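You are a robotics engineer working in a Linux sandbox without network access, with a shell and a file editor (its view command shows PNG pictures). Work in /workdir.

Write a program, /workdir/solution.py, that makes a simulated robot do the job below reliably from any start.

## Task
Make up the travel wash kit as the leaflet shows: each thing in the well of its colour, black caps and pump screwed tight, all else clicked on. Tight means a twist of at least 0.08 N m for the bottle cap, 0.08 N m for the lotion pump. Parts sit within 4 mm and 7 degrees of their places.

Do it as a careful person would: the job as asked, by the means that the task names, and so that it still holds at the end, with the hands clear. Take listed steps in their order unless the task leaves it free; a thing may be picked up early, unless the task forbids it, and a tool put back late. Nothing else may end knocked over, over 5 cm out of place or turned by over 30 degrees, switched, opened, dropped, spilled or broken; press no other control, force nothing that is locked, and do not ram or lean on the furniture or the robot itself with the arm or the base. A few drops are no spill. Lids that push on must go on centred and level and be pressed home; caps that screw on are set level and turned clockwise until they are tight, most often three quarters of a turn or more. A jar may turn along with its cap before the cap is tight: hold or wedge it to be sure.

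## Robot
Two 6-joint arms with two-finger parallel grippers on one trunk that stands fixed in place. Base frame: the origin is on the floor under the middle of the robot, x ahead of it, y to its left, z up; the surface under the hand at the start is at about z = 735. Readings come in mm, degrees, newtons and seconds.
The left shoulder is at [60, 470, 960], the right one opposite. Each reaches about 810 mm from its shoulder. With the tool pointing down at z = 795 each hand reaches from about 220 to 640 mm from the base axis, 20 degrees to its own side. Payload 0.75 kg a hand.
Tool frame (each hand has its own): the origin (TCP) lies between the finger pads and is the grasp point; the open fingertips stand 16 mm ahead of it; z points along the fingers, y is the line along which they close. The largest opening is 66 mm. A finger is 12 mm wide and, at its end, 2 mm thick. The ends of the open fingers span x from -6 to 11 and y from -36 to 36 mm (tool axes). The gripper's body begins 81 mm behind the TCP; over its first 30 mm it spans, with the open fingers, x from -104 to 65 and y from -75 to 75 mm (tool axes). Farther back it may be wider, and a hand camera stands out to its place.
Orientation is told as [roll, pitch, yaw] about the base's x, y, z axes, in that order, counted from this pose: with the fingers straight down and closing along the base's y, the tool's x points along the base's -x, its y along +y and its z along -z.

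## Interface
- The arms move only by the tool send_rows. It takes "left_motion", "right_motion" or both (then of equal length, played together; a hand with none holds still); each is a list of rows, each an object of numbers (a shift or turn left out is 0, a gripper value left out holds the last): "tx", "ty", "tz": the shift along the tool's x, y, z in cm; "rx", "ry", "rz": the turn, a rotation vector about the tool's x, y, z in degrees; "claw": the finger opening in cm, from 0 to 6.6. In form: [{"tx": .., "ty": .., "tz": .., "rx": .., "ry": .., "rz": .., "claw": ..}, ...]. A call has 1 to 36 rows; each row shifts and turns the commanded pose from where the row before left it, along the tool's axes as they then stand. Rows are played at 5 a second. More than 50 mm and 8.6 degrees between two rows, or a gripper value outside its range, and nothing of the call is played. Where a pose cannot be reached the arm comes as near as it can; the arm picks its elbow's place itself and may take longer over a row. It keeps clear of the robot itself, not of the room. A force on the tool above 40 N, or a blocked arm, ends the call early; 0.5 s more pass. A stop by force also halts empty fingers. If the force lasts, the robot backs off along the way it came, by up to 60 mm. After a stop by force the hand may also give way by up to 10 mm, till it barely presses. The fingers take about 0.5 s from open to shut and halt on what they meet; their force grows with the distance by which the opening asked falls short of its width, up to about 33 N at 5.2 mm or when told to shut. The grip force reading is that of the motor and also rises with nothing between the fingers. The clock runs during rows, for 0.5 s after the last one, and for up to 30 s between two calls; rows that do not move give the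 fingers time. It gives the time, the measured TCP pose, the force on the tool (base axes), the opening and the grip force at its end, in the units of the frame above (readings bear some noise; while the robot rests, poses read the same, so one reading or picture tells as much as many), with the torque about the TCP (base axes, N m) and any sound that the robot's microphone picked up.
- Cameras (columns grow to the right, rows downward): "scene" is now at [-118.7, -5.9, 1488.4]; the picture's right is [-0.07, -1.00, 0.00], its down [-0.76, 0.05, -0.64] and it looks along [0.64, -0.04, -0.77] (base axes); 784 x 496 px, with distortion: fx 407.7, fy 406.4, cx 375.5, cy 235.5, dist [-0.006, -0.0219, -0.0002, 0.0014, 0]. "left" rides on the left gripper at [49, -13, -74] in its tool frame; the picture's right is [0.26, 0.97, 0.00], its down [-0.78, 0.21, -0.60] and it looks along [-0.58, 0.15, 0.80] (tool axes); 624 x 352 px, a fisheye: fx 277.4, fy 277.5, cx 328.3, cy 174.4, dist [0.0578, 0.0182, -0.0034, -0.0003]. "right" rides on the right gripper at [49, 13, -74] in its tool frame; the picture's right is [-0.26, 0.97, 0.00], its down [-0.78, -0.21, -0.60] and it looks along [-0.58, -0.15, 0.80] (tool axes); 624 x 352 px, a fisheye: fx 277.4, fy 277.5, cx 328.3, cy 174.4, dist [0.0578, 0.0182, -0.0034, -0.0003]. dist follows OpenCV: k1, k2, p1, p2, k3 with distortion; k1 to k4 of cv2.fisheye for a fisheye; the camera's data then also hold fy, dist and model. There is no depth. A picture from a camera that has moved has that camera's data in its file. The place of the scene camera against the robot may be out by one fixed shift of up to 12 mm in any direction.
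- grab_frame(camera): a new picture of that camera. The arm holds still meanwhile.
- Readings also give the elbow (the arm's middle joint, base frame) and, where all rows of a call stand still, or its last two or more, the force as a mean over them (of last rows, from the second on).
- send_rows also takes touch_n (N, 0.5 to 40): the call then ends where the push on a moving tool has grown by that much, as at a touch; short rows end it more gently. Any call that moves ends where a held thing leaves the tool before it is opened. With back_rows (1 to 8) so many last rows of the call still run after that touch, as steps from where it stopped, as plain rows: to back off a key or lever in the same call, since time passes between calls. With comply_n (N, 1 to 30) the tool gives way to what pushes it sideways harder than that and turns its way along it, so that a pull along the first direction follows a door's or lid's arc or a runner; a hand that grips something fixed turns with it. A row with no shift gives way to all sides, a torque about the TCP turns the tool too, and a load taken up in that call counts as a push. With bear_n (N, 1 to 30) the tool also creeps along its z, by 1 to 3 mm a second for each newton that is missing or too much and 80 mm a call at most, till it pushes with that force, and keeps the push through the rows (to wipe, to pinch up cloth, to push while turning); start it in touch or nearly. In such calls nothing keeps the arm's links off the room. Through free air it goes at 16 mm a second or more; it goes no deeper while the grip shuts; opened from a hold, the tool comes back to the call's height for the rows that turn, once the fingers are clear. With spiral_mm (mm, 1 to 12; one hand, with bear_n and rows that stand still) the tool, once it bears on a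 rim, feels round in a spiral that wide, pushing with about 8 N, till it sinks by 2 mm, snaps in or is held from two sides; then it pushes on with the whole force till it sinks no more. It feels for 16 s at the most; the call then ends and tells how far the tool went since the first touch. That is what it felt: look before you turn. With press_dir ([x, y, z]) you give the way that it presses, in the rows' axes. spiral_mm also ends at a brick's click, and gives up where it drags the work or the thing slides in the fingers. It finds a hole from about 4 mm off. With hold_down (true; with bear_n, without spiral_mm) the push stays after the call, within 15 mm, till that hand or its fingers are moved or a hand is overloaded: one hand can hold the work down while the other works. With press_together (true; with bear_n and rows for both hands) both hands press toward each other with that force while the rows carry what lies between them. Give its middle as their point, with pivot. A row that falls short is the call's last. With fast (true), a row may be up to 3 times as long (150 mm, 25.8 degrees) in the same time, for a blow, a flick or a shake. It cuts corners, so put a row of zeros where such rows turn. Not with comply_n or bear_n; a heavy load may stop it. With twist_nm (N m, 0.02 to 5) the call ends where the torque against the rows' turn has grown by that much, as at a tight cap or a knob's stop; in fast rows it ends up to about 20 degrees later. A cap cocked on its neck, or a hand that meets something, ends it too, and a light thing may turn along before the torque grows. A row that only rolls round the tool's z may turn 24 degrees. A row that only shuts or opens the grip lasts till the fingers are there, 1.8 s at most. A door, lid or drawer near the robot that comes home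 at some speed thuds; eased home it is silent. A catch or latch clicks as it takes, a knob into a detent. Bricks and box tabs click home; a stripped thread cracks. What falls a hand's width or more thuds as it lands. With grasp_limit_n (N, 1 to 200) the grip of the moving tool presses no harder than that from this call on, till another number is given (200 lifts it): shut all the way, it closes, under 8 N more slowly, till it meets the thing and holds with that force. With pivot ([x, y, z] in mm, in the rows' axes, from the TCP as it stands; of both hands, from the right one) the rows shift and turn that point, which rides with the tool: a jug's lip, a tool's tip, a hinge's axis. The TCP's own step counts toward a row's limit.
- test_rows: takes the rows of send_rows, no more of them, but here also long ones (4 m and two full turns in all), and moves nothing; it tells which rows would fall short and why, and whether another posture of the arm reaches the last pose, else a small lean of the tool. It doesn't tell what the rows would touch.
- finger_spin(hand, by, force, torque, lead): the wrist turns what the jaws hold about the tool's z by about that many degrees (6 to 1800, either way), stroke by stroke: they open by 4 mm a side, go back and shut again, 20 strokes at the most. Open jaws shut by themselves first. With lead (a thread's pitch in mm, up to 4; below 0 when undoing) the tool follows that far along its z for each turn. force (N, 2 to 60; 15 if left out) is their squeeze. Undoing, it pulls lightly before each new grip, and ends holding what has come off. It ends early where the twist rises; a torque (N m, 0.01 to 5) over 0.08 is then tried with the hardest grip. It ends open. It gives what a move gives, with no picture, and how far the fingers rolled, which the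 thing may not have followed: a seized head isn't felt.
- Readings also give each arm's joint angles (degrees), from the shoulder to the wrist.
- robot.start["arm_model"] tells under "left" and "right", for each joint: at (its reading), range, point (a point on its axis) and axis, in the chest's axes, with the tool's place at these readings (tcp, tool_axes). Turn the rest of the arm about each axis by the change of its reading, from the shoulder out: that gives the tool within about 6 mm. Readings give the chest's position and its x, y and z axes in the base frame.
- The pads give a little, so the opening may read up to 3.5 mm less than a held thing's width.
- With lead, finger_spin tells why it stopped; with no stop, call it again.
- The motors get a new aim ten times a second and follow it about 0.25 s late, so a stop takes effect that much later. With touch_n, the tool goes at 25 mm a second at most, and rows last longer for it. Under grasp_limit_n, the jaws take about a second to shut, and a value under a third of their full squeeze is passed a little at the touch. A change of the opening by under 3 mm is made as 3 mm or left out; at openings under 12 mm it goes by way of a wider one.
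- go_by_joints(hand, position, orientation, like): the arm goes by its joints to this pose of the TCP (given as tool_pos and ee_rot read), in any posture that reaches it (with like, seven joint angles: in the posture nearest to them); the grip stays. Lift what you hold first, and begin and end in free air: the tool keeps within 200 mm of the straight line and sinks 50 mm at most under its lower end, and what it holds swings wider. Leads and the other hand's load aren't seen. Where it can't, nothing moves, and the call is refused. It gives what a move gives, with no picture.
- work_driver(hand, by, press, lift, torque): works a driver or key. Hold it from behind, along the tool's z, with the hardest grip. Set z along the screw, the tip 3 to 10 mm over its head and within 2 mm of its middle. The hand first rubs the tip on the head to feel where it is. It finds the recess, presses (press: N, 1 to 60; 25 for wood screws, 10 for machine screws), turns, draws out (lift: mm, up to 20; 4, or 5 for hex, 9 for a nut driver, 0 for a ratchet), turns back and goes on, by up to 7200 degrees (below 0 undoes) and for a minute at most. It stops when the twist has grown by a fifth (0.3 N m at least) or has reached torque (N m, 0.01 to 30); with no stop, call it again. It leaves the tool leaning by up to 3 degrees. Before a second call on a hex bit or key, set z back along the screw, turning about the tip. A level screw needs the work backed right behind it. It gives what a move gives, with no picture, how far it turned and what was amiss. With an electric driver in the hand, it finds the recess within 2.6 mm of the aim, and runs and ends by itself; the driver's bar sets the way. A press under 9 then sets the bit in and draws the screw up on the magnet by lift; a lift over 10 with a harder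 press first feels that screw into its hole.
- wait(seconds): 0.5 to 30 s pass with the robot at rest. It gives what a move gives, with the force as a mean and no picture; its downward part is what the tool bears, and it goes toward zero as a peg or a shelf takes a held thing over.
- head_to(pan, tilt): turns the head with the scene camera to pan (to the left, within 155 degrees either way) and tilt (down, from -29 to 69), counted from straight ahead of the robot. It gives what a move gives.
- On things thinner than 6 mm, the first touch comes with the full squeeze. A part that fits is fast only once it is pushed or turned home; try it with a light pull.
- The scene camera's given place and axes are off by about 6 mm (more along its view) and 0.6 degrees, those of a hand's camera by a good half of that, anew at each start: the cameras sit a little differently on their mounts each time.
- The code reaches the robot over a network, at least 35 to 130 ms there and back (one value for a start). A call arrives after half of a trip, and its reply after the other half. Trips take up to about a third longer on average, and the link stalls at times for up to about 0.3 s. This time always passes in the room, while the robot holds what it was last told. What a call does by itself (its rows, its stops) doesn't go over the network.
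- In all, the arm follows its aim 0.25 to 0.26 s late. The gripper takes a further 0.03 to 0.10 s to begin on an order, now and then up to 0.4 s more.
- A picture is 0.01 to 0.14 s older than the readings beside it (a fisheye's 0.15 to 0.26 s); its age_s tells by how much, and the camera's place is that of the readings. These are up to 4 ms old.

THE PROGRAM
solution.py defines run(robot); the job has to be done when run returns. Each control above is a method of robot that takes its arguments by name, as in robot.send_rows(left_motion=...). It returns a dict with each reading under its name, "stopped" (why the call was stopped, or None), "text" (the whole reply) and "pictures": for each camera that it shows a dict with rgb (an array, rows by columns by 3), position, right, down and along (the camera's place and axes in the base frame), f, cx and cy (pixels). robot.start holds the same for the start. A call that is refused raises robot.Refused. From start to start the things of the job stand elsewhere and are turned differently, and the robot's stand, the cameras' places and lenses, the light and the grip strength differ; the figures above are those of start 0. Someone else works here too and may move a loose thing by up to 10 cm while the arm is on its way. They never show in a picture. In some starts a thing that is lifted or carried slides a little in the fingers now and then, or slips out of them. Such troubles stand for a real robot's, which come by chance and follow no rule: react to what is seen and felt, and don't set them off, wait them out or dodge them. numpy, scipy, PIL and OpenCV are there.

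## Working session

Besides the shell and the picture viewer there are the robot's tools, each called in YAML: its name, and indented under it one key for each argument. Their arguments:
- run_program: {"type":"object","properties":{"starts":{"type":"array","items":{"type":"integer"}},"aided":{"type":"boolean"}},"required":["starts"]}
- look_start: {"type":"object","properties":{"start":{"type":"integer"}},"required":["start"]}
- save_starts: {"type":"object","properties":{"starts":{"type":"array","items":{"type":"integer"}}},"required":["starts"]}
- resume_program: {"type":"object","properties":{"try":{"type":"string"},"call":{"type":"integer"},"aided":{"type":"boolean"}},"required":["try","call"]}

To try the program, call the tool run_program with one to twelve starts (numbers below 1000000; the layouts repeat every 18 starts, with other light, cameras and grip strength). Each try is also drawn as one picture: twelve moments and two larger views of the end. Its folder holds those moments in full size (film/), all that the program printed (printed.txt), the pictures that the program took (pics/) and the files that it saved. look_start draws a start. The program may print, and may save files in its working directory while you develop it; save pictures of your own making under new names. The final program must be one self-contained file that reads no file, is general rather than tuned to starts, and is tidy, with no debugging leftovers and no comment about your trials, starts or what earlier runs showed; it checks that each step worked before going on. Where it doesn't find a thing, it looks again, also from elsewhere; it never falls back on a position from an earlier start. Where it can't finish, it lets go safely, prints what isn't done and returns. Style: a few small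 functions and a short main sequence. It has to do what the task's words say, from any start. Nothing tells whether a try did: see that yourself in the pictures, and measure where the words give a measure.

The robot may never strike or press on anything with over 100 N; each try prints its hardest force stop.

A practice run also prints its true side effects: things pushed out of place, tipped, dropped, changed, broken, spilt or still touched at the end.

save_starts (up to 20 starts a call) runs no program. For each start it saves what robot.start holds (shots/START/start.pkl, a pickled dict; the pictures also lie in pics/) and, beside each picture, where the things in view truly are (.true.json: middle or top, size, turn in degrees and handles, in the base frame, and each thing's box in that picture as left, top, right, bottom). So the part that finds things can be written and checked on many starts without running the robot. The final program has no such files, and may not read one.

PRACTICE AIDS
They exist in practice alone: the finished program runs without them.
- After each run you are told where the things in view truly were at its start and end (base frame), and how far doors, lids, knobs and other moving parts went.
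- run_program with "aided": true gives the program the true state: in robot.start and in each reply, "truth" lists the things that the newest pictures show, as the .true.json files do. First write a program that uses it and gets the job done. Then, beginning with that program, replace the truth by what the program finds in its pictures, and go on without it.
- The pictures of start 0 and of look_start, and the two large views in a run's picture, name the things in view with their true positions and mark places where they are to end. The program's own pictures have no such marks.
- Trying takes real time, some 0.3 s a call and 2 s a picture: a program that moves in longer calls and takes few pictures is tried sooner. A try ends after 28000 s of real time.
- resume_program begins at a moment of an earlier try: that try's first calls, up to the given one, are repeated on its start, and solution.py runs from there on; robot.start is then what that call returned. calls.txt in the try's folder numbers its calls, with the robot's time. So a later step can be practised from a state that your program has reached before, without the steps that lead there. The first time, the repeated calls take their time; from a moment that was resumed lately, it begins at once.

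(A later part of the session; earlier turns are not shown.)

```bash
cd /workdir && cat src/m_main.py src/k_bench.py
```

```text
# ---------------------------------------------------------------- the job

ATTEMPTS = 6


def find_attitude(bench, thing):
    """Looks from two sides at a thing that has strayed, to see how it rests."""
    def fit_from(prior):
        rough = fit_loose(thing, views, prior, (12, 8, 5), colour=thing.colour, blockers=bench.blockers(thing))[0]
        return fit_loose(thing, views, prior, (4, 3, 2), blockers=bench.blockers(thing), start=rough)

    spot = thing.middle * [1, 1, 0]
    views = [bench.look_at(thing.middle, 170, [turn(Z, yaw) @ (X - 1.3 * Z)], looks=ALL_LOOKS) for yaw in (-45, 45)]
    rolls = (0, 90, 180, 270) if thing.shape is HEAD else (0, 22, 45, 68) if thing.square else (0,)
    poses = [shifted(T, spot) for angle, roll in itertools.product(thing.tilts, rolls) for T in resting_poses(thing, angle, roll)[::2]]
    fitted = max(map(fit_from, [thing.T, *poses]), key=lambda f: worth(f) + 0.08 * (abs(tilt(f[0]) - thing.tilts[0]) < 10))
    report(views[-1], thing, thing.T, fitted); print("   ATTITUDE", round(tilt(fitted[0])), round(worth(fitted), 2)); tr(bench, thing.name, z=0)  #DBG
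    if worth(fitted) < FOUND:
        thing.T, bench.ours = None, bench.ours & (np.linalg.norm(TABLE - spot, axis=2) > 8)
        raise Trouble("it is not where it seemed to be")
    thing.T, thing.strayed = labels_along_y(thing, fitted[0], views) if thing.square else fitted[0], False
    if (thing.is_plain or thing.shape is POT) and not thing.lies:
        is_open = min(hollowness(thing.end_for_end, thing.shape.radius, view) for view in views) > 0.3
        thing.T = thing.end_for_end if is_open == thing.is_plain else thing.T
        print("   open", is_open)  #DBG


def find_open_end(bench, thing):
    """Looks along a lying cap or cover, from its other end too if need be, and puts its frame at the open end."""
    ends, ways = [], (1, -1)
    while len(ends) < 2 and all(0.1 < hollow < 0.42 or thing.shape is not TUBE for hollow, _ in ends):
        view = bench.look_at(thing.middle, 180, [way * thing.T[:3, 2] - 0.8 * Z for way in ways], looks=ALL_LOOKS)
        locate(bench, thing, [view], thing.T, 12)
        thing.T, ways = min(thing.T, thing.end_for_end, key=lambda T: gap(T, view.T)), (-1,)
        ends.append((hollowness(thing.T, thing.shape.radius, view), thing.T))
        print("   hollow", ends[-1][0], "sight", unit(thing.middle - view.eye) @ thing.T[:3, :3])  #DBG
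    hollow, thing.T = max(ends, key=lambda end: end[0])
    thing.T = thing.T if hollow > 0.1 else thing.end_for_end


def find_labels(bench, bottle):
    """Looks at a bottle from close by to see how it is turned and which faces bear its labels."""
    view = bench.look_at(bottle.middle, 190, [bottle.T[:3, :3] @ turn(Z, yaw) @ [1, 0.3, -1.1] for yaw in range(0, 360, 90)])
    bottle.T = outline_match(bottle, bottle.T, [view], bench.blockers(bottle))[0]
    locate(bench, bottle, [view], bottle.T, 6)
    bottle.T = labels_along_y(bottle, bottle.T, [view])


def put_in(bench, thing):
    """Carries the thing from the table to its seat, with a stop on the way where one grip can't do it."""
    if thing.T is None:
        raise Trouble("it is nowhere to be seen")
    if thing.strayed:
        find_attitude(bench, thing)
    if thing.is_plain and abs(tilt(thing.T) - 90) < 45:
        find_open_end(bench, thing)
    if thing.square and not thing.lies:
        find_labels(bench, thing)
    for _ in range(3):
        grip, goal, final = plan_carry(bench, thing)
        hold = take(bench, thing, grip)
        if final:
            break
        set_down(hold, goal)
    else:
        raise Trouble("no grip reaches both it and its place")
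    lower(hold, goal)
    hold.let_go()
    thing.fast = thing.fixing == "well" or thing.fixing == "click" and hold.arm.heard_snap
    thing.placed, thing.T = True, shifted(bench.own_seat(thing), thing.rests * (thing.fixing == "screw") * Z)


def is_home(bench, thing):
    """Looks at a thing in the caddy, from other sides too if need be, and returns whether it sits right down in its seat."""
    views, seen = [], 0
    for aside in (-0.5, 0.5, 0):
        bench.add_view(views, thing.middle, [bench.caddy.T[:3, :3] @ [aside, 1, -0.8]])
        if thing.base:
            bench.see_stack(thing.base, views)
        seat = bench.own_seat(thing)
        starts = [shifted(seat, z * Z) for z in np.arange(0, min(thing.meets, 26) + 3, 3)]
        seen += bench.see(thing, views, seat, (0.5, 0.5, 4, 1.5, 1.5, thing.square), starts=starts)
        print("   INSPECT", thing.name, bool(seen), (thing.T - seat)[:3, 3], round(tilt(thing.T), 1)); tr(bench, thing.name)  #DBG
        if seen and gap(thing.T, seat) < (2.5 if thing.fast else 1) and tilt(thing.T) < 6:
            return True
    if not seen:
        thing.placed, thing.fast, thing.T = False, False, None
        raise Trouble("it is not in its seat")
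    return False


def recover(bench):
    """Puts back what a hand holds and takes the hands away."""
    hold = bench.hold
    if hold:
        hold.arm.ease()
        with contextlib.suppress(Trouble):
            bench.clear_way(hold.arm)
        bench.helper = None
        for _ in range(3):
            with contextlib.suppress(Trouble):
                hold.arm.move(shifted(hold.arm.tool, 20 * Z), 8, rest=0)
        try:
            if not hold.is_lost:
                set_down(hold, hold.taken_from)
        except Trouble as trouble:
            print("   recover:", trouble)  #DBG
            with contextlib.suppress(Trouble):
                tool = hold.arm.tool
                hold.arm.sink(lambda height: shifted(tool, height * Z), -Z, TOUCH, -200)
    if bench.hold:
        hold.thing.T = None
        hold.thing.tilts = (90,) if hold.thing.shape is HEAD else hold.thing.tilts
    bench.hold = bench.helper = None
    for arm in bench.arms:
        if not is_parked(arm):
            with contextlib.suppress(Trouble):
                withdraw(arm, arm.width + 12)


def assemble(bench, thing):
    """Gets one thing home; one that sits wrong is driven home once more, and then put in anew."""
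    thing.done, misfits = False, 0
    for attempt in range(ATTEMPTS):
        try:
            bench.survey(closely=attempt > 1)
            if thing.T is None and attempt > 1:  # it may have fallen into its place
                thing.placed, thing.T = True, bench.seat(thing)
            if not thing.placed:
                put_in(bench, thing)
            elif not thing.fast:
                is_home(bench, thing)
            if not thing.fast:
                (screw if thing.fixing == "screw" else push_home)(bench, thing)
            if is_home(bench, thing):
                thing.fast = thing.done = True
                return
            misfits += 1
            thing.placed, thing.fast = bool(misfits % 2), False
        except Trouble as trouble:
            print(f"{thing.name}: {trouble}")
            recover(bench)
    raise Trouble(f"{thing.name}: given up")


def run(robot):
    bench = Bench(robot)
    try:
        bench.set_up()
        for thing in bench.things + bench.uppermost:  # those are checked once more at the end
            assemble(bench, thing)
    except (Trouble, robot.Refused) as trouble:
        print(trouble)
        recover(bench)
    with contextlib.suppress(Trouble):
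        bench.clear_way()
    undone = [thing.name for thing in bench.things if not thing.done]
    print("Not done: " + ", ".join(undone) if undone else "The kit is made up.")
# ---------------------------------------------------------------- what is where

FOUND, CERTAIN = 0.47, 0.8  # the worth of a fit
SURVEY_SPOTS = [(600, 330), (350, 330), (330, 80), (330, -80), (350, -330), (600, -330)]


def levelled(caddy):
    return pose([*caddy[:2, 3], TABLE_Z + CADDY_HEIGHT], turn(Z, heading(caddy[:3, 0])))


class Bench:
    def __init__(self, robot):
        self.robot = robot
        self.arms = [Arm(robot, side) for side in ("left", "right")]
        self.caddy, self.stand = Thing("caddy", box(*CADDY_HALF, -CADDY_HEIGHT, 0)), Thing("stand", STAND)
        self.things, self.strangers, self.fixtures = kit(), neighbours_things(), []
        self.scene = self.ours = self.theirs = self.hold = self.helper = None

    def obstacles(self, *but):
        hand = arm_at(self.helper.side, self.helper.tool, self.helper.width) if self.helper else []
        return [t for t in [*FURNITURE, self.caddy, self.stand, *self.fixtures, *self.strangers, *self.things, *hand]
                if t.T is not None and t not in but]

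    def blockers(self, *but):
        return self.obstacles(*FURNITURE, *but)

    @property
    def free_arms(self):
        return [arm for arm in self.arms if arm is not self.helper]

    @property
    def uppermost(self):
        return list({thing.lowest: thing for thing in self.things}.values())

    def clear_way(self, arm=None):
        """Parks the free arms, but for this one."""
        for other in self.free_arms:
            if other is not arm:
                park(other, self.obstacles())

    def seat(self, thing):
        if not thing.base:
            return self.caddy.T @ pose([*WELLS[thing.colour][:2], thing.level])
        T = thing.base.T @ pose(thing.level * Z)
        return spun(T, heading((inverse(T) @ self.caddy.T)[:3, 0]))

    def entry(self, thing):
        """How far above its seat the thing meets what is there."""
        seat = self.seat(thing)[:3, 3]
        tops = [apply(t.T, t.shape.high * Z) for t in self.things if t.placed]
        return max([self.caddy.T[2, 3]] + [top[2] for top in tops if np.linalg.norm(top[:2] - seat[:2]) < 15]) - seat[2] - thing.shape.low

    def scene_picture(self, grey=(1, 1, 1)):
        self.clear_way()
        return View(self.robot.grab_frame(camera="scene")["pictures"]["scene"], grey)

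    def look_at(self, point, distance, sights, extra=(), looks=USUAL_LOOKS):
        """A picture of the point from the hand that can look at it most nearly along one of the lines of sight."""
        obstacles = self.obstacles() + list(extra)
        options = [(min(np.linalg.norm(sight - unit(wanted)) for wanted in sights) + 0.8 * hiding + farther / 300 + 0.1 * is_parked(arm)
                    + 0.05 * min(posture_cost(q), 20), arm, q) for arm in self.free_arms for farther in (0, 30, 70, 130)
                   for q, sight, hiding in viewpoints(arm, point, distance + farther, obstacles, looks)]
        for _, arm, q in sorted(options, key=lambda option: option[0])[:60:4]:
            self.clear_way(arm)
            with contextlib.suppress(NoWay):
                travel(arm, q, obstacles, width=66)
                arm.send([{}])
                return arm.look()
        raise Trouble("no hand has room to look at it")

    def add_view(self, views, point, sights, looks=USUAL_LOOKS):
        """Adds a close look at a point over the caddy to the views."""
        views.append(self.look_at(point, 185, sights, looks=looks))
        self.see_caddy(views[-1], earlier=views[:-1], far=True)

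    def find_caddy(self):
        """Turns the head until it has the caddy in sight; returns the picture and the caddy's pose in it."""
        for pan in (0, 20, -20):
            self.robot.head_to(pan=pan, tilt=48)
            view = self.scene_picture()
            guess = search_caddy(view, levelled(spun(pose(480 * X), -90)), 260, range(-20, 21, 4), (1,))
            seen, share, _ = fit_caddy(view, guess, (8, 8, 8, 0.6, 0.6, 3), (4, 3, 2, 2))
            print("   scene caddy", seen[:3, 3], round(share, 2))  #DBG
            if share > 0.6:
                return view, seen
        raise Trouble("the caddy is not in sight")

    def set_up(self):
        """Finds the caddy and what is fixed round it, and brings the cameras and both arms into one frame."""
        self.scene, seen = self.find_caddy()
        self.scene.grey = caddy_grey(self.scene, seen)
        self.caddy.T = levelled(seen)
        self.scene.T = self.caddy.T @ inverse(seen) @ self.scene.T
        own, other = search_leaflets(self.scene, self.caddy.T)
        self.fixtures = [own, other, Thing("wall", box(100, 2000, 0, 2000), T=pose([own.T[0, 3] + 295, 0, 0]))]
        step = calibrate(self.arms, self.caddy.T, self.obstacles() + [UNSEEN]) @ inverse(self.caddy.T)
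        for item in [self.scene, self.caddy, *self.fixtures]:
            item.T = step @ item.T
        on_table, aside = TABLE[..., 0] > own.T[0, 3] - 335, other.T[1, 3] - TABLE[..., 1]
        self.ours, self.theirs = on_table & (aside > 170), on_table & (aside < 350)
        self.search(self.things + self.strangers, self.hand_views([UNSEEN]))

    def hand_views(self, extra=()):
        return [self.look_at(np.array([x, y, TABLE_Z]), 300, [0.6 * X - Z], extra) for x, y in SURVEY_SPOTS]

    def search(self, things, views):
        """Looks for the things in the scene and these views, those that are least easy to mistake first."""
        views = [self.scene, *views]
        things = sorted(things, key=lambda t: ([t.shape is late for late in (HEAD, NOZZLE, PUMP, TUBE)],
                                               t in self.strangers, t.colour in ("white", "black"), -t.shape.radius))
        for thing in 2 * things:
            if thing.T is None:
                known = self.blockers(self.fixtures[-1], *[self.stand] * (thing.shape is HEAD))
                thing.T = search(thing, views, known, self.theirs if thing in self.strangers else self.ours)
                print("   search", thing.name, *[f"{f[0]:.2f}@{f[1][0, 3]:.0f},{f[1][1, 3]:.0f}t{tilt(f[1]):.0f}" for f in search.found[:2]], "NONE" * (thing.T is None))  #DBG
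                if thing.shape is HEAD and thing.T is not None and not thing.lies:
                    self.stand.T = thing.T @ inverse(HEAD_IN_STAND)

    def survey(self, closely=False):
        """Follows the caddy and finds the loose things that are no longer where they were, if need be with the hands' cameras."""
        view = self.scene_picture(self.scene.grey)
        view.T, self.scene = self.scene.T, view
        if not self.see_caddy(view, (4, 3, 2, 2), far=True):
            raise Trouble("the caddy is not in sight")
        loose = [t for t in self.things if not t.placed]
        for thing in loose:
            if thing.T is not None and thing.shape is not HEAD and has_gone(thing, view, self.blockers(thing)):
                thing.T = None
            thing.strayed |= thing.T is None
        if not closely:
            self.search([t for t in loose if t.T is None], [])
        if missing := [t for t in loose if t.T is None]:
            self.search(missing, self.hand_views([UNSEEN]))

    def move_caddy(self, step, views=()):
        for item in [self.caddy, *views] + [t for t in self.things if t.placed]:
            item.T = step @ item.T

    def see_caddy(self, view, reaches=(10, 6, 4, 3, 2), earlier=(), far=False):
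        """Brings the caddy, with all that is in it and earlier views of it, to where the picture shows it, if it does."""
        def guesses():
            yield from (spun(levelled(self.caddy.T), yaw) for yaw in (0, -4, 4))
            if far:
                yield search_caddy(view, levelled(self.caddy.T), 120, range(-30, 31, 3), (1,))

        for guess in guesses():
            blockers = [replace(t, T=guess @ inverse(self.caddy.T) @ t.T) if t.placed else t for t in self.blockers(self.caddy)]
            T, share, count = fit_caddy(view, guess, (3, 3, 0.3, 0.1, 0.1, 1), reaches, blockers)
            print("      caddy", T[:3, 3] - self.caddy.T[:3, 3], to_rotvec((T @ inverse(self.caddy.T))[:3, :3]), round(share, 2), count)  #DBG
            if share > 0.7 and count > 30:
                self.move_caddy(T @ inverse(self.caddy.T), earlier)
                return True
        return False

    def see_caddy_by(self, thing, view, earlier=()):
        """Like see_caddy, where the picture shows only this thing in it."""
        T = thing.T
        seen = self.see(thing, [view], T, (3, 3, 1, 0, 0, 0), starts=[shifted(T, 4 * way) for way in CROSS[1:]])
        step, thing.T = thing.T @ inverse(T), T
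        self.move_caddy(step, earlier)
        return seen

    def see(self, thing, views, prior, spread, frame=None, starts=(), at_least=FOUND):
        """Brings the thing to where the pictures show it and returns how well they do, or 0.

        spread is along and about the axes of frame.
        """
        fitted = best_fit((fit_thing(thing, views, prior, spread, (8, 6, 4, 3, 2), prior if frame is None else frame,
                                     blockers=self.blockers(thing), start=start) for start in (thing.T, *starts)), CERTAIN)
        report(views[-1], thing, prior, fitted)  #DBG
        if worth(fitted) < at_least:
            return 0.0
        thing.T = fitted[0]
        return worth(fitted)

    def own_seat(self, thing):
        """The seat, turned as the thing is."""
        return spun(self.seat(thing), heading((inverse(self.seat(thing)) @ thing.T)[:3, 0]))

    def see_stack(self, thing, views):
        """Brings a thing that is in the caddy, and those under and on it, to where the pictures show them."""
        if thing.base:
            self.see_stack(thing.base, views)
        before, lean = thing.T, 0.7 if thing.square else 1.2
        spread = (0.3, 0.3, 0.2, 0.7, 0.7, 3 * (thing.shape is HEAD)) if thing.base else (0.6, 0.6, 0.2, lean, lean, thing.square)
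        self.see(thing, views, self.own_seat(thing), spread)
        for other in self.things:
            if other.placed and other.rests_on(thing):
                other.T = thing.T @ inverse(before) @ other.T
```

```bash
cd /workdir && cat src/a_geometry.py src/b_view.py src/c_caddy.py src/d_hand.py
```

```text
"""Makes up the travel wash kit in the order of its leaflet.

Lengths are in mm, angles in degrees, forces in N; poses are 4 x 4 matrices in the base frame.
"""
import collections
import contextlib
import copy
import functools
import itertools
from dataclasses import dataclass, replace

import cv2
import numpy as np
from scipy.optimize import least_squares
from scipy.spatial.transform import Rotation

TABLE_Z = 735.0
X, Y, Z = np.eye(3)
inverse = np.linalg.inv


# ---------------------------------------------------------------- poses

def pose(p=(0, 0, 0), R=np.eye(3)):
    T = np.eye(4)
    T[:3, :3], T[:3, 3] = R, p
    return T


def turn(axis, angle):
    x, y, z = axis
    K = np.array([[0, -z, y], [z, 0, -x], [-y, x, 0]])
    a = np.radians(angle)
    return np.eye(3) + np.sin(a) * K + (1 - np.cos(a)) * K @ K


def from_rotvec(v):
    angle = np.linalg.norm(v)
    return turn(v / angle, angle) if angle > 1e-9 else np.eye(3)


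def to_rotvec(R):
    return np.degrees(Rotation.from_matrix(R).as_rotvec())


def apply(T, points):
    return np.asarray(points, float) @ T[:3, :3].T + T[:3, 3]


def shifted(T, by):
    return pose(by) @ T


def spun(T, angle):
    return T @ pose(R=turn(Z, angle))


def backed(T, by):
    return T @ pose(-by * Z)


def nudged(T, step):
    """T shifted by step[:3] and turned about its own origin by step[3:], both in its own axes."""
    return T @ pose(step[:3], from_rotvec(np.asarray(step[3:6], float)))


def between(A, B, share):
    R = A[:3, :3] @ from_rotvec(to_rotvec(A[:3, :3].T @ B[:3, :3]) * share)
    return pose(A[:3, 3] + share * (B[:3, 3] - A[:3, 3]), R)


def unit(v):
    return v / (np.linalg.norm(v, axis=-1, keepdims=True) + 1e-12)


def heading(v):
    return np.degrees(np.arctan2(v[1], v[0]))


def tilt(T):
    return np.degrees(np.arccos(np.clip(T[2, 2], -1, 1)))


def gap(A, B):
    return np.linalg.norm(A[:3, 3] - B[:3, 3])


# ---------------------------------------------------------------- arm kinematics

SHOULDER = {"left": np.array([60.0, 470, 960]), "right": np.array([60.0, -470, 960])}
UPPER_ARM, FOREARM, HAND, ELBOW_SET = 305.85, 300.05, 199.65, 11.24
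JOINT_LOW = np.array([-170, -100, 26, -168, -100, -170])
JOINT_HIGH = np.array([170, 66, 174, 168, 120, 170])
DOWN = np.diag([-1.0, 1, -1])


def hand_axes(yaw, lean=0.0):
    """Tool axes with the fingers leaning from straight down toward the heading yaw."""
    return turn(Z, yaw) @ turn(Y, -lean) @ DOWN


def chain(side, q):
    """The tool's pose, and a point on and the direction of each joint's axis."""
    waist = turn(Z, q[0])
    elbow = SHOULDER[side] + waist @ turn(Y, q[1] + ELBOW_SET)[:, 2] * UPPER_ARM
    forearm = waist @ turn(Y, q[1] + q[2]) @ turn(Z, q[3])
    wrist = elbow + forearm[:, 2] * FOREARM
    R = forearm @ turn(Y, q[4]) @ turn(Z, q[5])
    points = np.array([SHOULDER[side], SHOULDER[side], elbow, wrist, wrist, wrist])
    axes = np.array([Z, waist[:, 1], waist[:, 1], forearm[:, 2], forearm[:, 1], R[:, 2]])
    return pose(wrist + R[:, 2] * HAND, R), points, axes


def forward(side, q):
    return chain(side, q)[0]


def backward(side, T, near=np.zeros(6)):
    """Joint angles for tool poses, with the forearm's roll nearest to that in near; NaN where out of reach."""
    wrist = T[..., :3, 3] - T[..., :3, 2] * HAND - SHOULDER[side]
    d = np.linalg.norm(wrist, axis=-1)
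    d = np.where((60 < d) & (d < UPPER_ARM + FOREARM), d, np.nan)
    waist, slope = np.arctan2(wrist[..., 1], wrist[..., 0]), np.arccos(wrist[..., 2] / d)
    upper = slope - np.arccos((UPPER_ARM ** 2 + d * d - FOREARM ** 2) / (2 * UPPER_ARM * d)) - np.radians(ELBOW_SET)
    fore = slope + np.arccos((FOREARM ** 2 + d * d - UPPER_ARM ** 2) / (2 * FOREARM * d))
    (cw, cf), (sw, sf) = np.cos([waist, fore]), np.sin([waist, fore])
    forearm = np.stack([cw * cf, sw * cf, -sf, -sw, cw, 0 * d, cw * sf, sw * sf, cf], -1).reshape(*d.shape, 3, 3)
    M = np.moveaxis(forearm @ T[..., :3, :3], (-2, -1), (0, 1))
    rolls = [abs(np.degrees(np.arctan2(s * M[1, 2], s * M[0, 2])) - near[..., 3]) for s in (1, -1)]
    s = np.where(rolls[0] <= rolls[1], 1, -1)
    return np.degrees(np.stack([waist, upper, fore - upper, np.arctan2(s * M[1, 2], s * M[0, 2]),
                                s * np.arccos(np.clip(M[2, 2], -1, 1)), np.arctan2(s * M[2, 1], -s * M[2, 0])], -1))


def within_reach(q):
    return ((q > JOINT_LOW) & (q < JOINT_HIGH)).all(-1)


def joint_torques(side, q, force, at):
    """Torques (N m) that make the arm push with this force at this point."""
    _, points, axes = chain(side, q)
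    return np.cross(axes, at - points) @ force / 1000


def weight_torques(side, q):
    """Torques (N m) of a kilogram in the middle of each link."""
    T, points, _ = chain(side, q)
    middles = (points[1:4] + [points[2], points[3], T[:3, 3]]) / 2
    return sum(joint_torques(side, q, -9.81 * Z, m) * (np.arange(6) < n) for m, n in zip(middles, (2, 3, 6)))


# ---------------------------------------------------------------- pictures

HUES = [  # toward red and toward yellow-green, against the caddy's grey
    ("wood", 0.29, 0.19), ("beige", 0.16, 0.2), ("grey", 0.02, 0.02), ("green", -0.15, 0.33), ("orange", 0.58, 0.3),
    ("purple", 0.04, -0.32), ("purple", 0.03, -0.18), ("yellow", 0.48, 0.46), ("blue", -0.33, -0.28),
    ("teal", -0.5, 0.05), ("teal", -0.25, 0.02), ("pink", 0.41, -0.08)]


def picture_pose(picture):
    axes = np.column_stack([picture["right"], picture["down"], picture["along"]])
    return pose(picture["position"], Rotation.from_matrix(axes).as_matrix())


class View:
    """A picture with its lens and the pose T of its camera."""

    def __init__(self, picture, grey=(1, 1, 1)):
        self.rgb = cv2.GaussianBlur(np.asarray(picture["rgb"], np.float32), (0, 0), 0.6)
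        self.size = np.array(self.rgb.shape[1::-1])
        self.T = picture_pose(picture)
        self.focal = np.array([picture["f"], picture["fy"]])
        self.centre = np.array([picture["cx"], picture["cy"]])
        self.dist = np.array(picture["dist"], float)
        self.fisheye = picture["model"] == "fisheye"
        self.clear = np.ones(self.rgb.shape[:2], np.float32)
        self.grey = grey

    @property
    def eye(self):
        return self.T[:3, 3]

    def pixels(self, points):
        return self.project((points - self.eye) @ self.T[:3, :3])

    def project(self, local):
        k = self.dist
        if self.fisheye:
            r = np.hypot(local[..., 0], local[..., 1]) + 1e-9
            a = np.arctan2(r, local[..., 2])
            s = np.minimum(a * a, 2.5)
            xy = local[..., :2] * (a * (1 + s * (k[0] + s * (k[1] + s * (k[2] + s * k[3])))) / r)[..., None]
        else:
            depth = np.maximum(local[..., 2], 1.0)
            x, y = local[..., 0] / depth, local[..., 1] / depth
            s = np.minimum(x * x + y * y, 2.0)
            grow = 1 + s * (k[0] + s * (k[1] + s * k[4]))
            xy = np.stack([x * grow + 2 * k[2] * x * y + k[3] * (s + 2 * x * x),
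                           y * grow + 2 * k[3] * x * y + k[2] * (s + 2 * y * y)], -1)
        return xy * self.focal + self.centre

    def sees(self, points):
        return sample(self.clear, self.pixels(points)) > 0.99

    def likeness(self):
        """For each colour, a map of how much the pixels look like it."""
        rgb = (np.minimum(self.rgb / self.grey, 250 / np.max(self.grey)) * np.mean(self.grey) + 6).astype(np.float32)
        r, g, b = cv2.split(rgb / rgb.max(2, keepdims=True))
        near = collections.defaultdict(float)
        for name, u, v in HUES:
            near[name] += np.exp(-((r - (g + b) / 2 - u) ** 2 + (0.866 * (g - b) - v) ** 2) / 0.015)
        maps = {name: value / (sum(near.values()) + 1e-4) for name, value in near.items()}
        light, ratio = rgb.mean(2), 1.0  # the ratio is the brightness against that of the wood near by
        for _ in range(2):
            wood = (maps["wood"] + maps["beige"]) * self.clear * (ratio > 0.5) + 1e-6
            ratio = light * spread_out(wood) / spread_out(wood * light)
        black = np.maximum(maps["grey"] * ramp(ratio, 0.9, 0.65), ramp(ratio, 0.5, 0.38))
        return maps | {"black": black, "white": maps["grey"] * ramp(ratio, 1.0, 1.3),
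                       "pale": (maps["grey"] + maps["teal"] + maps["blue"]) * ramp(ratio, 0.55, 0.8),
                       "bare": (maps["wood"] + maps["beige"]) * (1 - black)}

    def paint(self, image, points, value):
        """Fills the convex hull of the points in an image."""
        uv = np.clip(self.pixels(points), -2000, 2000).astype(np.int32)
        cv2.fillConvexPoly(image, cv2.convexHull(uv), value)


def ramp(values, none, full):
    return np.clip((values - none) / (full - none), 0, 1)


def spread_out(image):
    return cv2.GaussianBlur(image, (0, 0), 9) + 0.1 * cv2.GaussianBlur(image, (0, 0), 30)


def sample(image, uv):
    """Interpolated values at pixel positions of any shape; 0 outside the image."""
    flat = uv.reshape(-1, 2).astype(np.float32)
    padded = np.vstack([flat, np.zeros((512 - len(flat) % 512, 2), np.float32)]).reshape(-1, 512, 2)
    values = cv2.remap(image, padded, None, cv2.INTER_LINEAR).reshape(-1, *image.shape[2:])
    return values[:len(flat)].reshape(uv.shape[:-1] + image.shape[2:])


# ---------------------------------------------------------------- fitting a model's edges to a picture

def find_edges(view, edges, reach, likeness=None):
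    """Looks across each edge (point, direction, outward normal) for the step in the picture.

    Returns where it lies, the normal in the picture, whether the place is in sight and whether a step
    was found. With likeness, a map of the model's colour, only steps with that colour inside count.
    """
    points, along, outward = edges[:, 0], edges[:, 1], edges[:, 2]
    uv = view.pixels(points)
    tangent = unit(view.pixels(points + 0.2 * along) - uv)
    normal = tangent[:, ::-1] * [1, -1]
    normal *= np.where(np.sum(normal * (view.pixels(points + 0.2 * outward) - uv), 1) < 0, -1, 1)[:, None]
    offsets = np.arange(-reach - 2, reach + 2.01, 0.5)
    across = uv[:, None] + offsets[:, None] * normal[:, None]
    profile = sum(sample(view.rgb, across + k * tangent[:, None]) for k in (-1, 0, 1)) / 3
    step = np.linalg.norm(profile[:, 4:] - profile[:, :-4], axis=2)
    across, offsets = across[:, 2:-2], offsets[2:-2]
    peak = np.zeros(step.shape, bool)
    peak[:, 1:-1] = (step[:, 1:-1] >= step[:, 2:]) & (step[:, 1:-1] >= step[:, :-2]) & (step[:, 1:-1] > 5)
    score = peak * np.sqrt(step) * np.exp(-0.5 * (offsets / reach) ** 2) * (sample(view.clear, across) > 0.99)
    if likeness is not None:
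        inside, outside = (sample(likeness, across + k * normal[:, None]) for k in (-2, 2))
        score *= (inside > 0.15) * (inside + np.maximum(inside - outside, 0))
    best = np.clip(score.argmax(1), 1, len(offsets) - 2)
    a, b, c = (step[np.arange(len(best)), best + k] for k in (-1, 0, 1))
    offset = offsets[best] + np.clip(0.25 * (a - c) / np.minimum(a - 2 * b + c, -1e-6), -0.5, 0.5)
    in_sight = sample(view.clear, uv) > 0.99
    return uv + offset[:, None] * normal, normal, in_sight, in_sight & (score.max(1) > 0)


def unblocked(view, points, blockers):
    """Which of the points no other thing hides."""
    rays = points[:, None] + unit(view.eye - points)[:, None] * np.arange(1, 100, 4)[:, None]
    free = np.ones(len(points), bool)
    for thing in blockers:
        if len(points) and thing.distance(rays[::9, ::3]).min() < 25:
            free &= thing.distance(rays).min(1) > 1.5
    return free


def robust_fit(errors, spread, scale, start):
    """The parameters that bring errors(parameters) to zero, in spite of outliers, with a prior spread."""
    free = np.flatnonzero(spread)
    x = np.array(start, float)
    for k in range(8):
        r = errors(x)
        if k % 4 == 0:
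            J = np.column_stack([(errors(x + 0.01 * np.eye(len(x))[i]) - r) / 0.01 for i in free])
        weight = 1 / (1 + (r / scale) ** 2) / max(scale, 0.7) ** 2
        prior = np.asarray(spread, float)[free] ** -2
        x[free] -= np.linalg.solve(J.T @ (J * weight[:, None]) + np.diag(prior), J.T @ (r * weight) + prior * x[free])
    return x


def fit(views, outline, prior, spread, reaches=(6, 4, 3, 2), colour=None, blockers=(), start=None):
    """The pose at which outline(eye) lies on the pictures' edges, and the share and number of points found.

    spread tells how far the pose may be from prior along and about its own axes; 0 holds it. Edges may
    seem to lie a little farther out than they do, and earlier pictures a little off the last one.
    """
    step = np.eye(4) if start is None else inverse(prior) @ start
    x = np.r_[step[:3, 3], to_rotvec(step[:3, :3]), np.zeros(1 + 2 * len(views))]
    spread = np.r_[spread, 0.15, [0.4] * (2 * len(views) - 2), 0, 0]
    x, share, count = x * (spread > 0), 0.0, 0
    for reach in reaches:
        T, matches, weights, in_sight = nudged(prior, x), [], [], 0
        for k, view in enumerate(views):
            edges = outline(apply(inverse(T), view.eye))
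            edges = edges[unblocked(view, apply(T, edges[:, 0]), blockers)]
            if len(edges):
                likeness = view.likeness[colour] if colour else None
                uv, normal, seen, found = find_edges(view, placed(T, edges), reach, likeness)
                matches.append((view, edges[found, 0], uv[found], normal[found], 7 + 2 * k))
                weights.extend(np.linalg.norm(edges[found, 2], axis=1))
                in_sight += np.linalg.norm(edges[seen, 2], axis=1).sum()
        if len(weights) < 8:
            return prior, 0.0, 0

        def errors(x):
            T = nudged(prior, x)
            return np.concatenate([np.sum((view.pixels(apply(T, points)) + x[k:k + 2] - uv) * normal, 1) + x[6]
                                   for view, points, uv, normal, k in matches])

        x = robust_fit(errors, spread, reach / 5, x)
        agree = np.abs(errors(x)) < 1.0
        share, count = agree @ weights / in_sight, agree.sum()
    fit.grow = x[6]  #DBG
    return nudged(prior, x), share, count


def worth(fitted):
    return fitted[1] * fitted[2] / (fitted[2] + 10)


def best_fit(fits, enough=1.0):
    """The best of the fits, or the first that is good enough."""
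    tried = []
    for fitted in fits:
        tried.append(fitted)
        if worth(fitted) > enough:
            break
    return max(tried, key=worth)


def placed(T, edges):
    moved = edges @ T[:3, :3].T
    moved[:, 0] += T[:3, 3]
    return moved


def line_edges(a, b, outward, step=4.0):
    n = max(2, round(np.linalg.norm(b - a) / step) + 1)
    return np.array([[a + s * (b - a), unit(b - a), outward] for s in np.linspace(0, 1, n)])


def rectangle_edges(centre, half, corner, axes=(X, Y)):
    sides = [(s * half[i] * axes[i] + centre, (half[1 - i] - corner) * axes[1 - i], s * axes[i])
             for i in (0, 1) for s in (1, -1)]
    return np.vstack([line_edges(middle - run, middle + run, out) for middle, run, out in sides])


def circle_edges(centre, radius, n=24):
    out = np.array([turn(Z, 360 * k / n)[:, 0] for k in range(n)])
    return np.stack([centre + radius * out, np.cross(Z, out), out], 1)


# ---------------------------------------------------------------- the caddy
# Its frame lies in the middle of its top: x to the right, y away from the robot.

CADDY_HALF, CADDY_HEIGHT = np.array([115.0, 65.0]), 32.0
WELLS = {  # colour: x, y, half width, y of its colour bar, the bar's colour against the caddy's grey
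    "green": (-66, 34, 17.55, 6.25, (0.45, 0.9, 0.45)), "orange": (0, 34, 17.55, 6.25, (1.4, 0.8, 0.4)),
    "purple": (66, 34, 17.55, 6.25, (0.8, 0.5, 1.0)), "yellow": (-80, -29, 19.5, -56.7, (1.4, 1.15, 0.45)),
    "blue": (-24, -29, 19.5, -56.7, (0.35, 0.5, 1.0)), "teal": (32, -29, 10.4, -56.7, (0.3, 0.9, 0.85)),
    "pink": (82, -29, 10.4, -56.7, (1.4, 0.7, 0.85))}


def caddy_edges():
    edges = [rectangle_edges(0 * X, CADDY_HALF, 3)]
    for x, y, half, bar_y, _ in WELLS.values():
        middle = np.array([x, y, 0.0])
        edges.append(rectangle_edges(middle, (half, half), 5) if y > 0 else circle_edges(middle, half))
        edges.append(rectangle_edges(np.array([x, bar_y, 0.0]), (11.9, 3.4), 2.5))
    return np.vstack(edges)


CADDY_EDGES = caddy_edges()


def plane_grid(half, step):
    x, y = np.meshgrid(np.arange(-half[0], half[0] + 0.1, step), np.arange(-half[1], half[1] + 0.1, step))
    return np.stack([x, y, 0 * x], -1)


def caddy_picture(grid):
    x, y = grid[..., 0], grid[..., 1]
    picture = np.ones(grid.shape, np.float32)
    for wx, wy, half, bar_y, colour in WELLS.values():
        picture[(np.maximum(abs(x - wx), abs(y - wy)) if wy > 0 else np.hypot(x - wx, y - wy)) < half] = 0.45
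        picture[(abs(x - wx) < 12) & (abs(y - bar_y) < 3.5)] = colour
    return picture


def details(picture):
    """What is left of a picture without its brightness, its colour cast and its broad shadows."""
    log = np.log(picture + 0.15 * np.median(picture) + 1e-3).astype(np.float32)
    fine = cv2.GaussianBlur(log, (0, 0), 1.0) - cv2.GaussianBlur(log, (0, 0), 5.0)
    return np.clip(2 * fine - fine.mean(2, keepdims=True), -0.4, 0.4)


def search_caddy(view, around, margin, yaws, scales):
    """The caddy's rough pose, from matching its top against the picture seen from above."""
    model = details(caddy_picture(plane_grid(CADDY_HALF, 2.0)))
    grid = plane_grid(CADDY_HALF + margin, 2.0)
    best = (-1.0, around)
    for yaw, scale in itertools.product(yaws, scales):
        T = pose(view.eye + (around[:3, 3] - view.eye) * scale, around[:3, :3] @ turn(Z, yaw))
        uv = view.pixels(apply(T, grid))
        seen = cv2.erode(sample(view.clear, uv), np.ones((5, 5)))[..., None]
        match = cv2.matchTemplate(details(sample(view.rgb, uv)) * seen, model, cv2.TM_CCORR)
        _, score, _, (column, row) = cv2.minMaxLoc(match)
        if score > best[0]:
            best = (score, T @ pose(np.r_[2.0 * np.array([column, row]) - margin, 0]))
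    return best[1]


def fit_caddy(view, guess, spread=(8, 8, 8, 5, 5, 5), reaches=(6, 4, 3, 2), blockers=()):
    return fit([view], lambda eye: CADDY_EDGES, guess, spread, reaches, blockers=blockers)




def caddy_grey(view, caddy):
    """The colour that the camera gives to the caddy's grey top."""
    points = apply(caddy, plane_grid(CADDY_HALF - 5, 4.0))
    return np.median(sample(view.rgb, view.pixels(points))[view.sees(points)], 0)
# ---------------------------------------------------------------- the fingers
# Given for the finger on the tool's +y side, with y counted from its gripping face.

FINGERTIP = np.array([3.4, 0, 11.2])  # the point of the tool's frame at which things are held
FINGER_PIECES = [
    [(-1.6, 0, 16.5), (8.3, 0, 16.5), (8.3, 1.6, 16.5), (-1.6, 1.6, 16.5), (-19.8, 5, -35.8), (14, 5, -36),
     (19.2, 24, -36), (-12.6, 24, -36)],
    [(-19.8, 5, -35.8), (-25.6, 7, -55), (-22.6, 8, -61), (-12.6, 30, -61), (14.4, 5, -34), (19.4, 25, -35),
     (19.4, 8, -81), (19.4, 34, -81), (-5.6, 8, -81)],
    [(x, y, z) for x, z in ((13.4, -34), (20.4, -38), (24.4, -45), (25, -52), (22, -59), (13.4, -61)) for y in (5.5, 32)]]


def finger_points(points, width, side):
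    return (np.array(points, float) + [0, width / 2, 0]) * [1, side, 1]


def finger_edges(width):
    lines = [((-2.6, 0.19, 13.2), (-19.73, 4.95, -35.8), -X), ((8.9, 2.86, 13.2), (15.96, 17.59, -21.1), X),
             ((0.9, 0, 16.35), (5.9, 0, 16.45), Z)]
    return np.vstack([line_edges(*finger_points([a, b], width, side), out, 2.5)
                      for a, b, out in lines for side in (1, -1)])


def hide_fingers(view, tool, width):
    """Marks what the fingers and the rim of the fisheye hide."""
    hidden = np.zeros(view.rgb.shape[:2], np.uint8)
    for piece, side in itertools.product(FINGER_PIECES, (1, -1)):
        corners = apply(tool, finger_points(piece, width, side))
        view.paint(hidden, np.linspace(corners[:, None], corners[None], 5).reshape(-1, 3), 1)
    rows, columns = np.indices(hidden.shape)
    hidden[np.hypot(columns - view.centre[0], rows - view.centre[1]) > 1.09 * view.focal[0]] = 1
    hidden[[0, -1]] = hidden[:, [0, -1]] = 1
    view.clear = 1 - cv2.dilate(hidden, np.ones((5, 5))).astype(np.float32)
```

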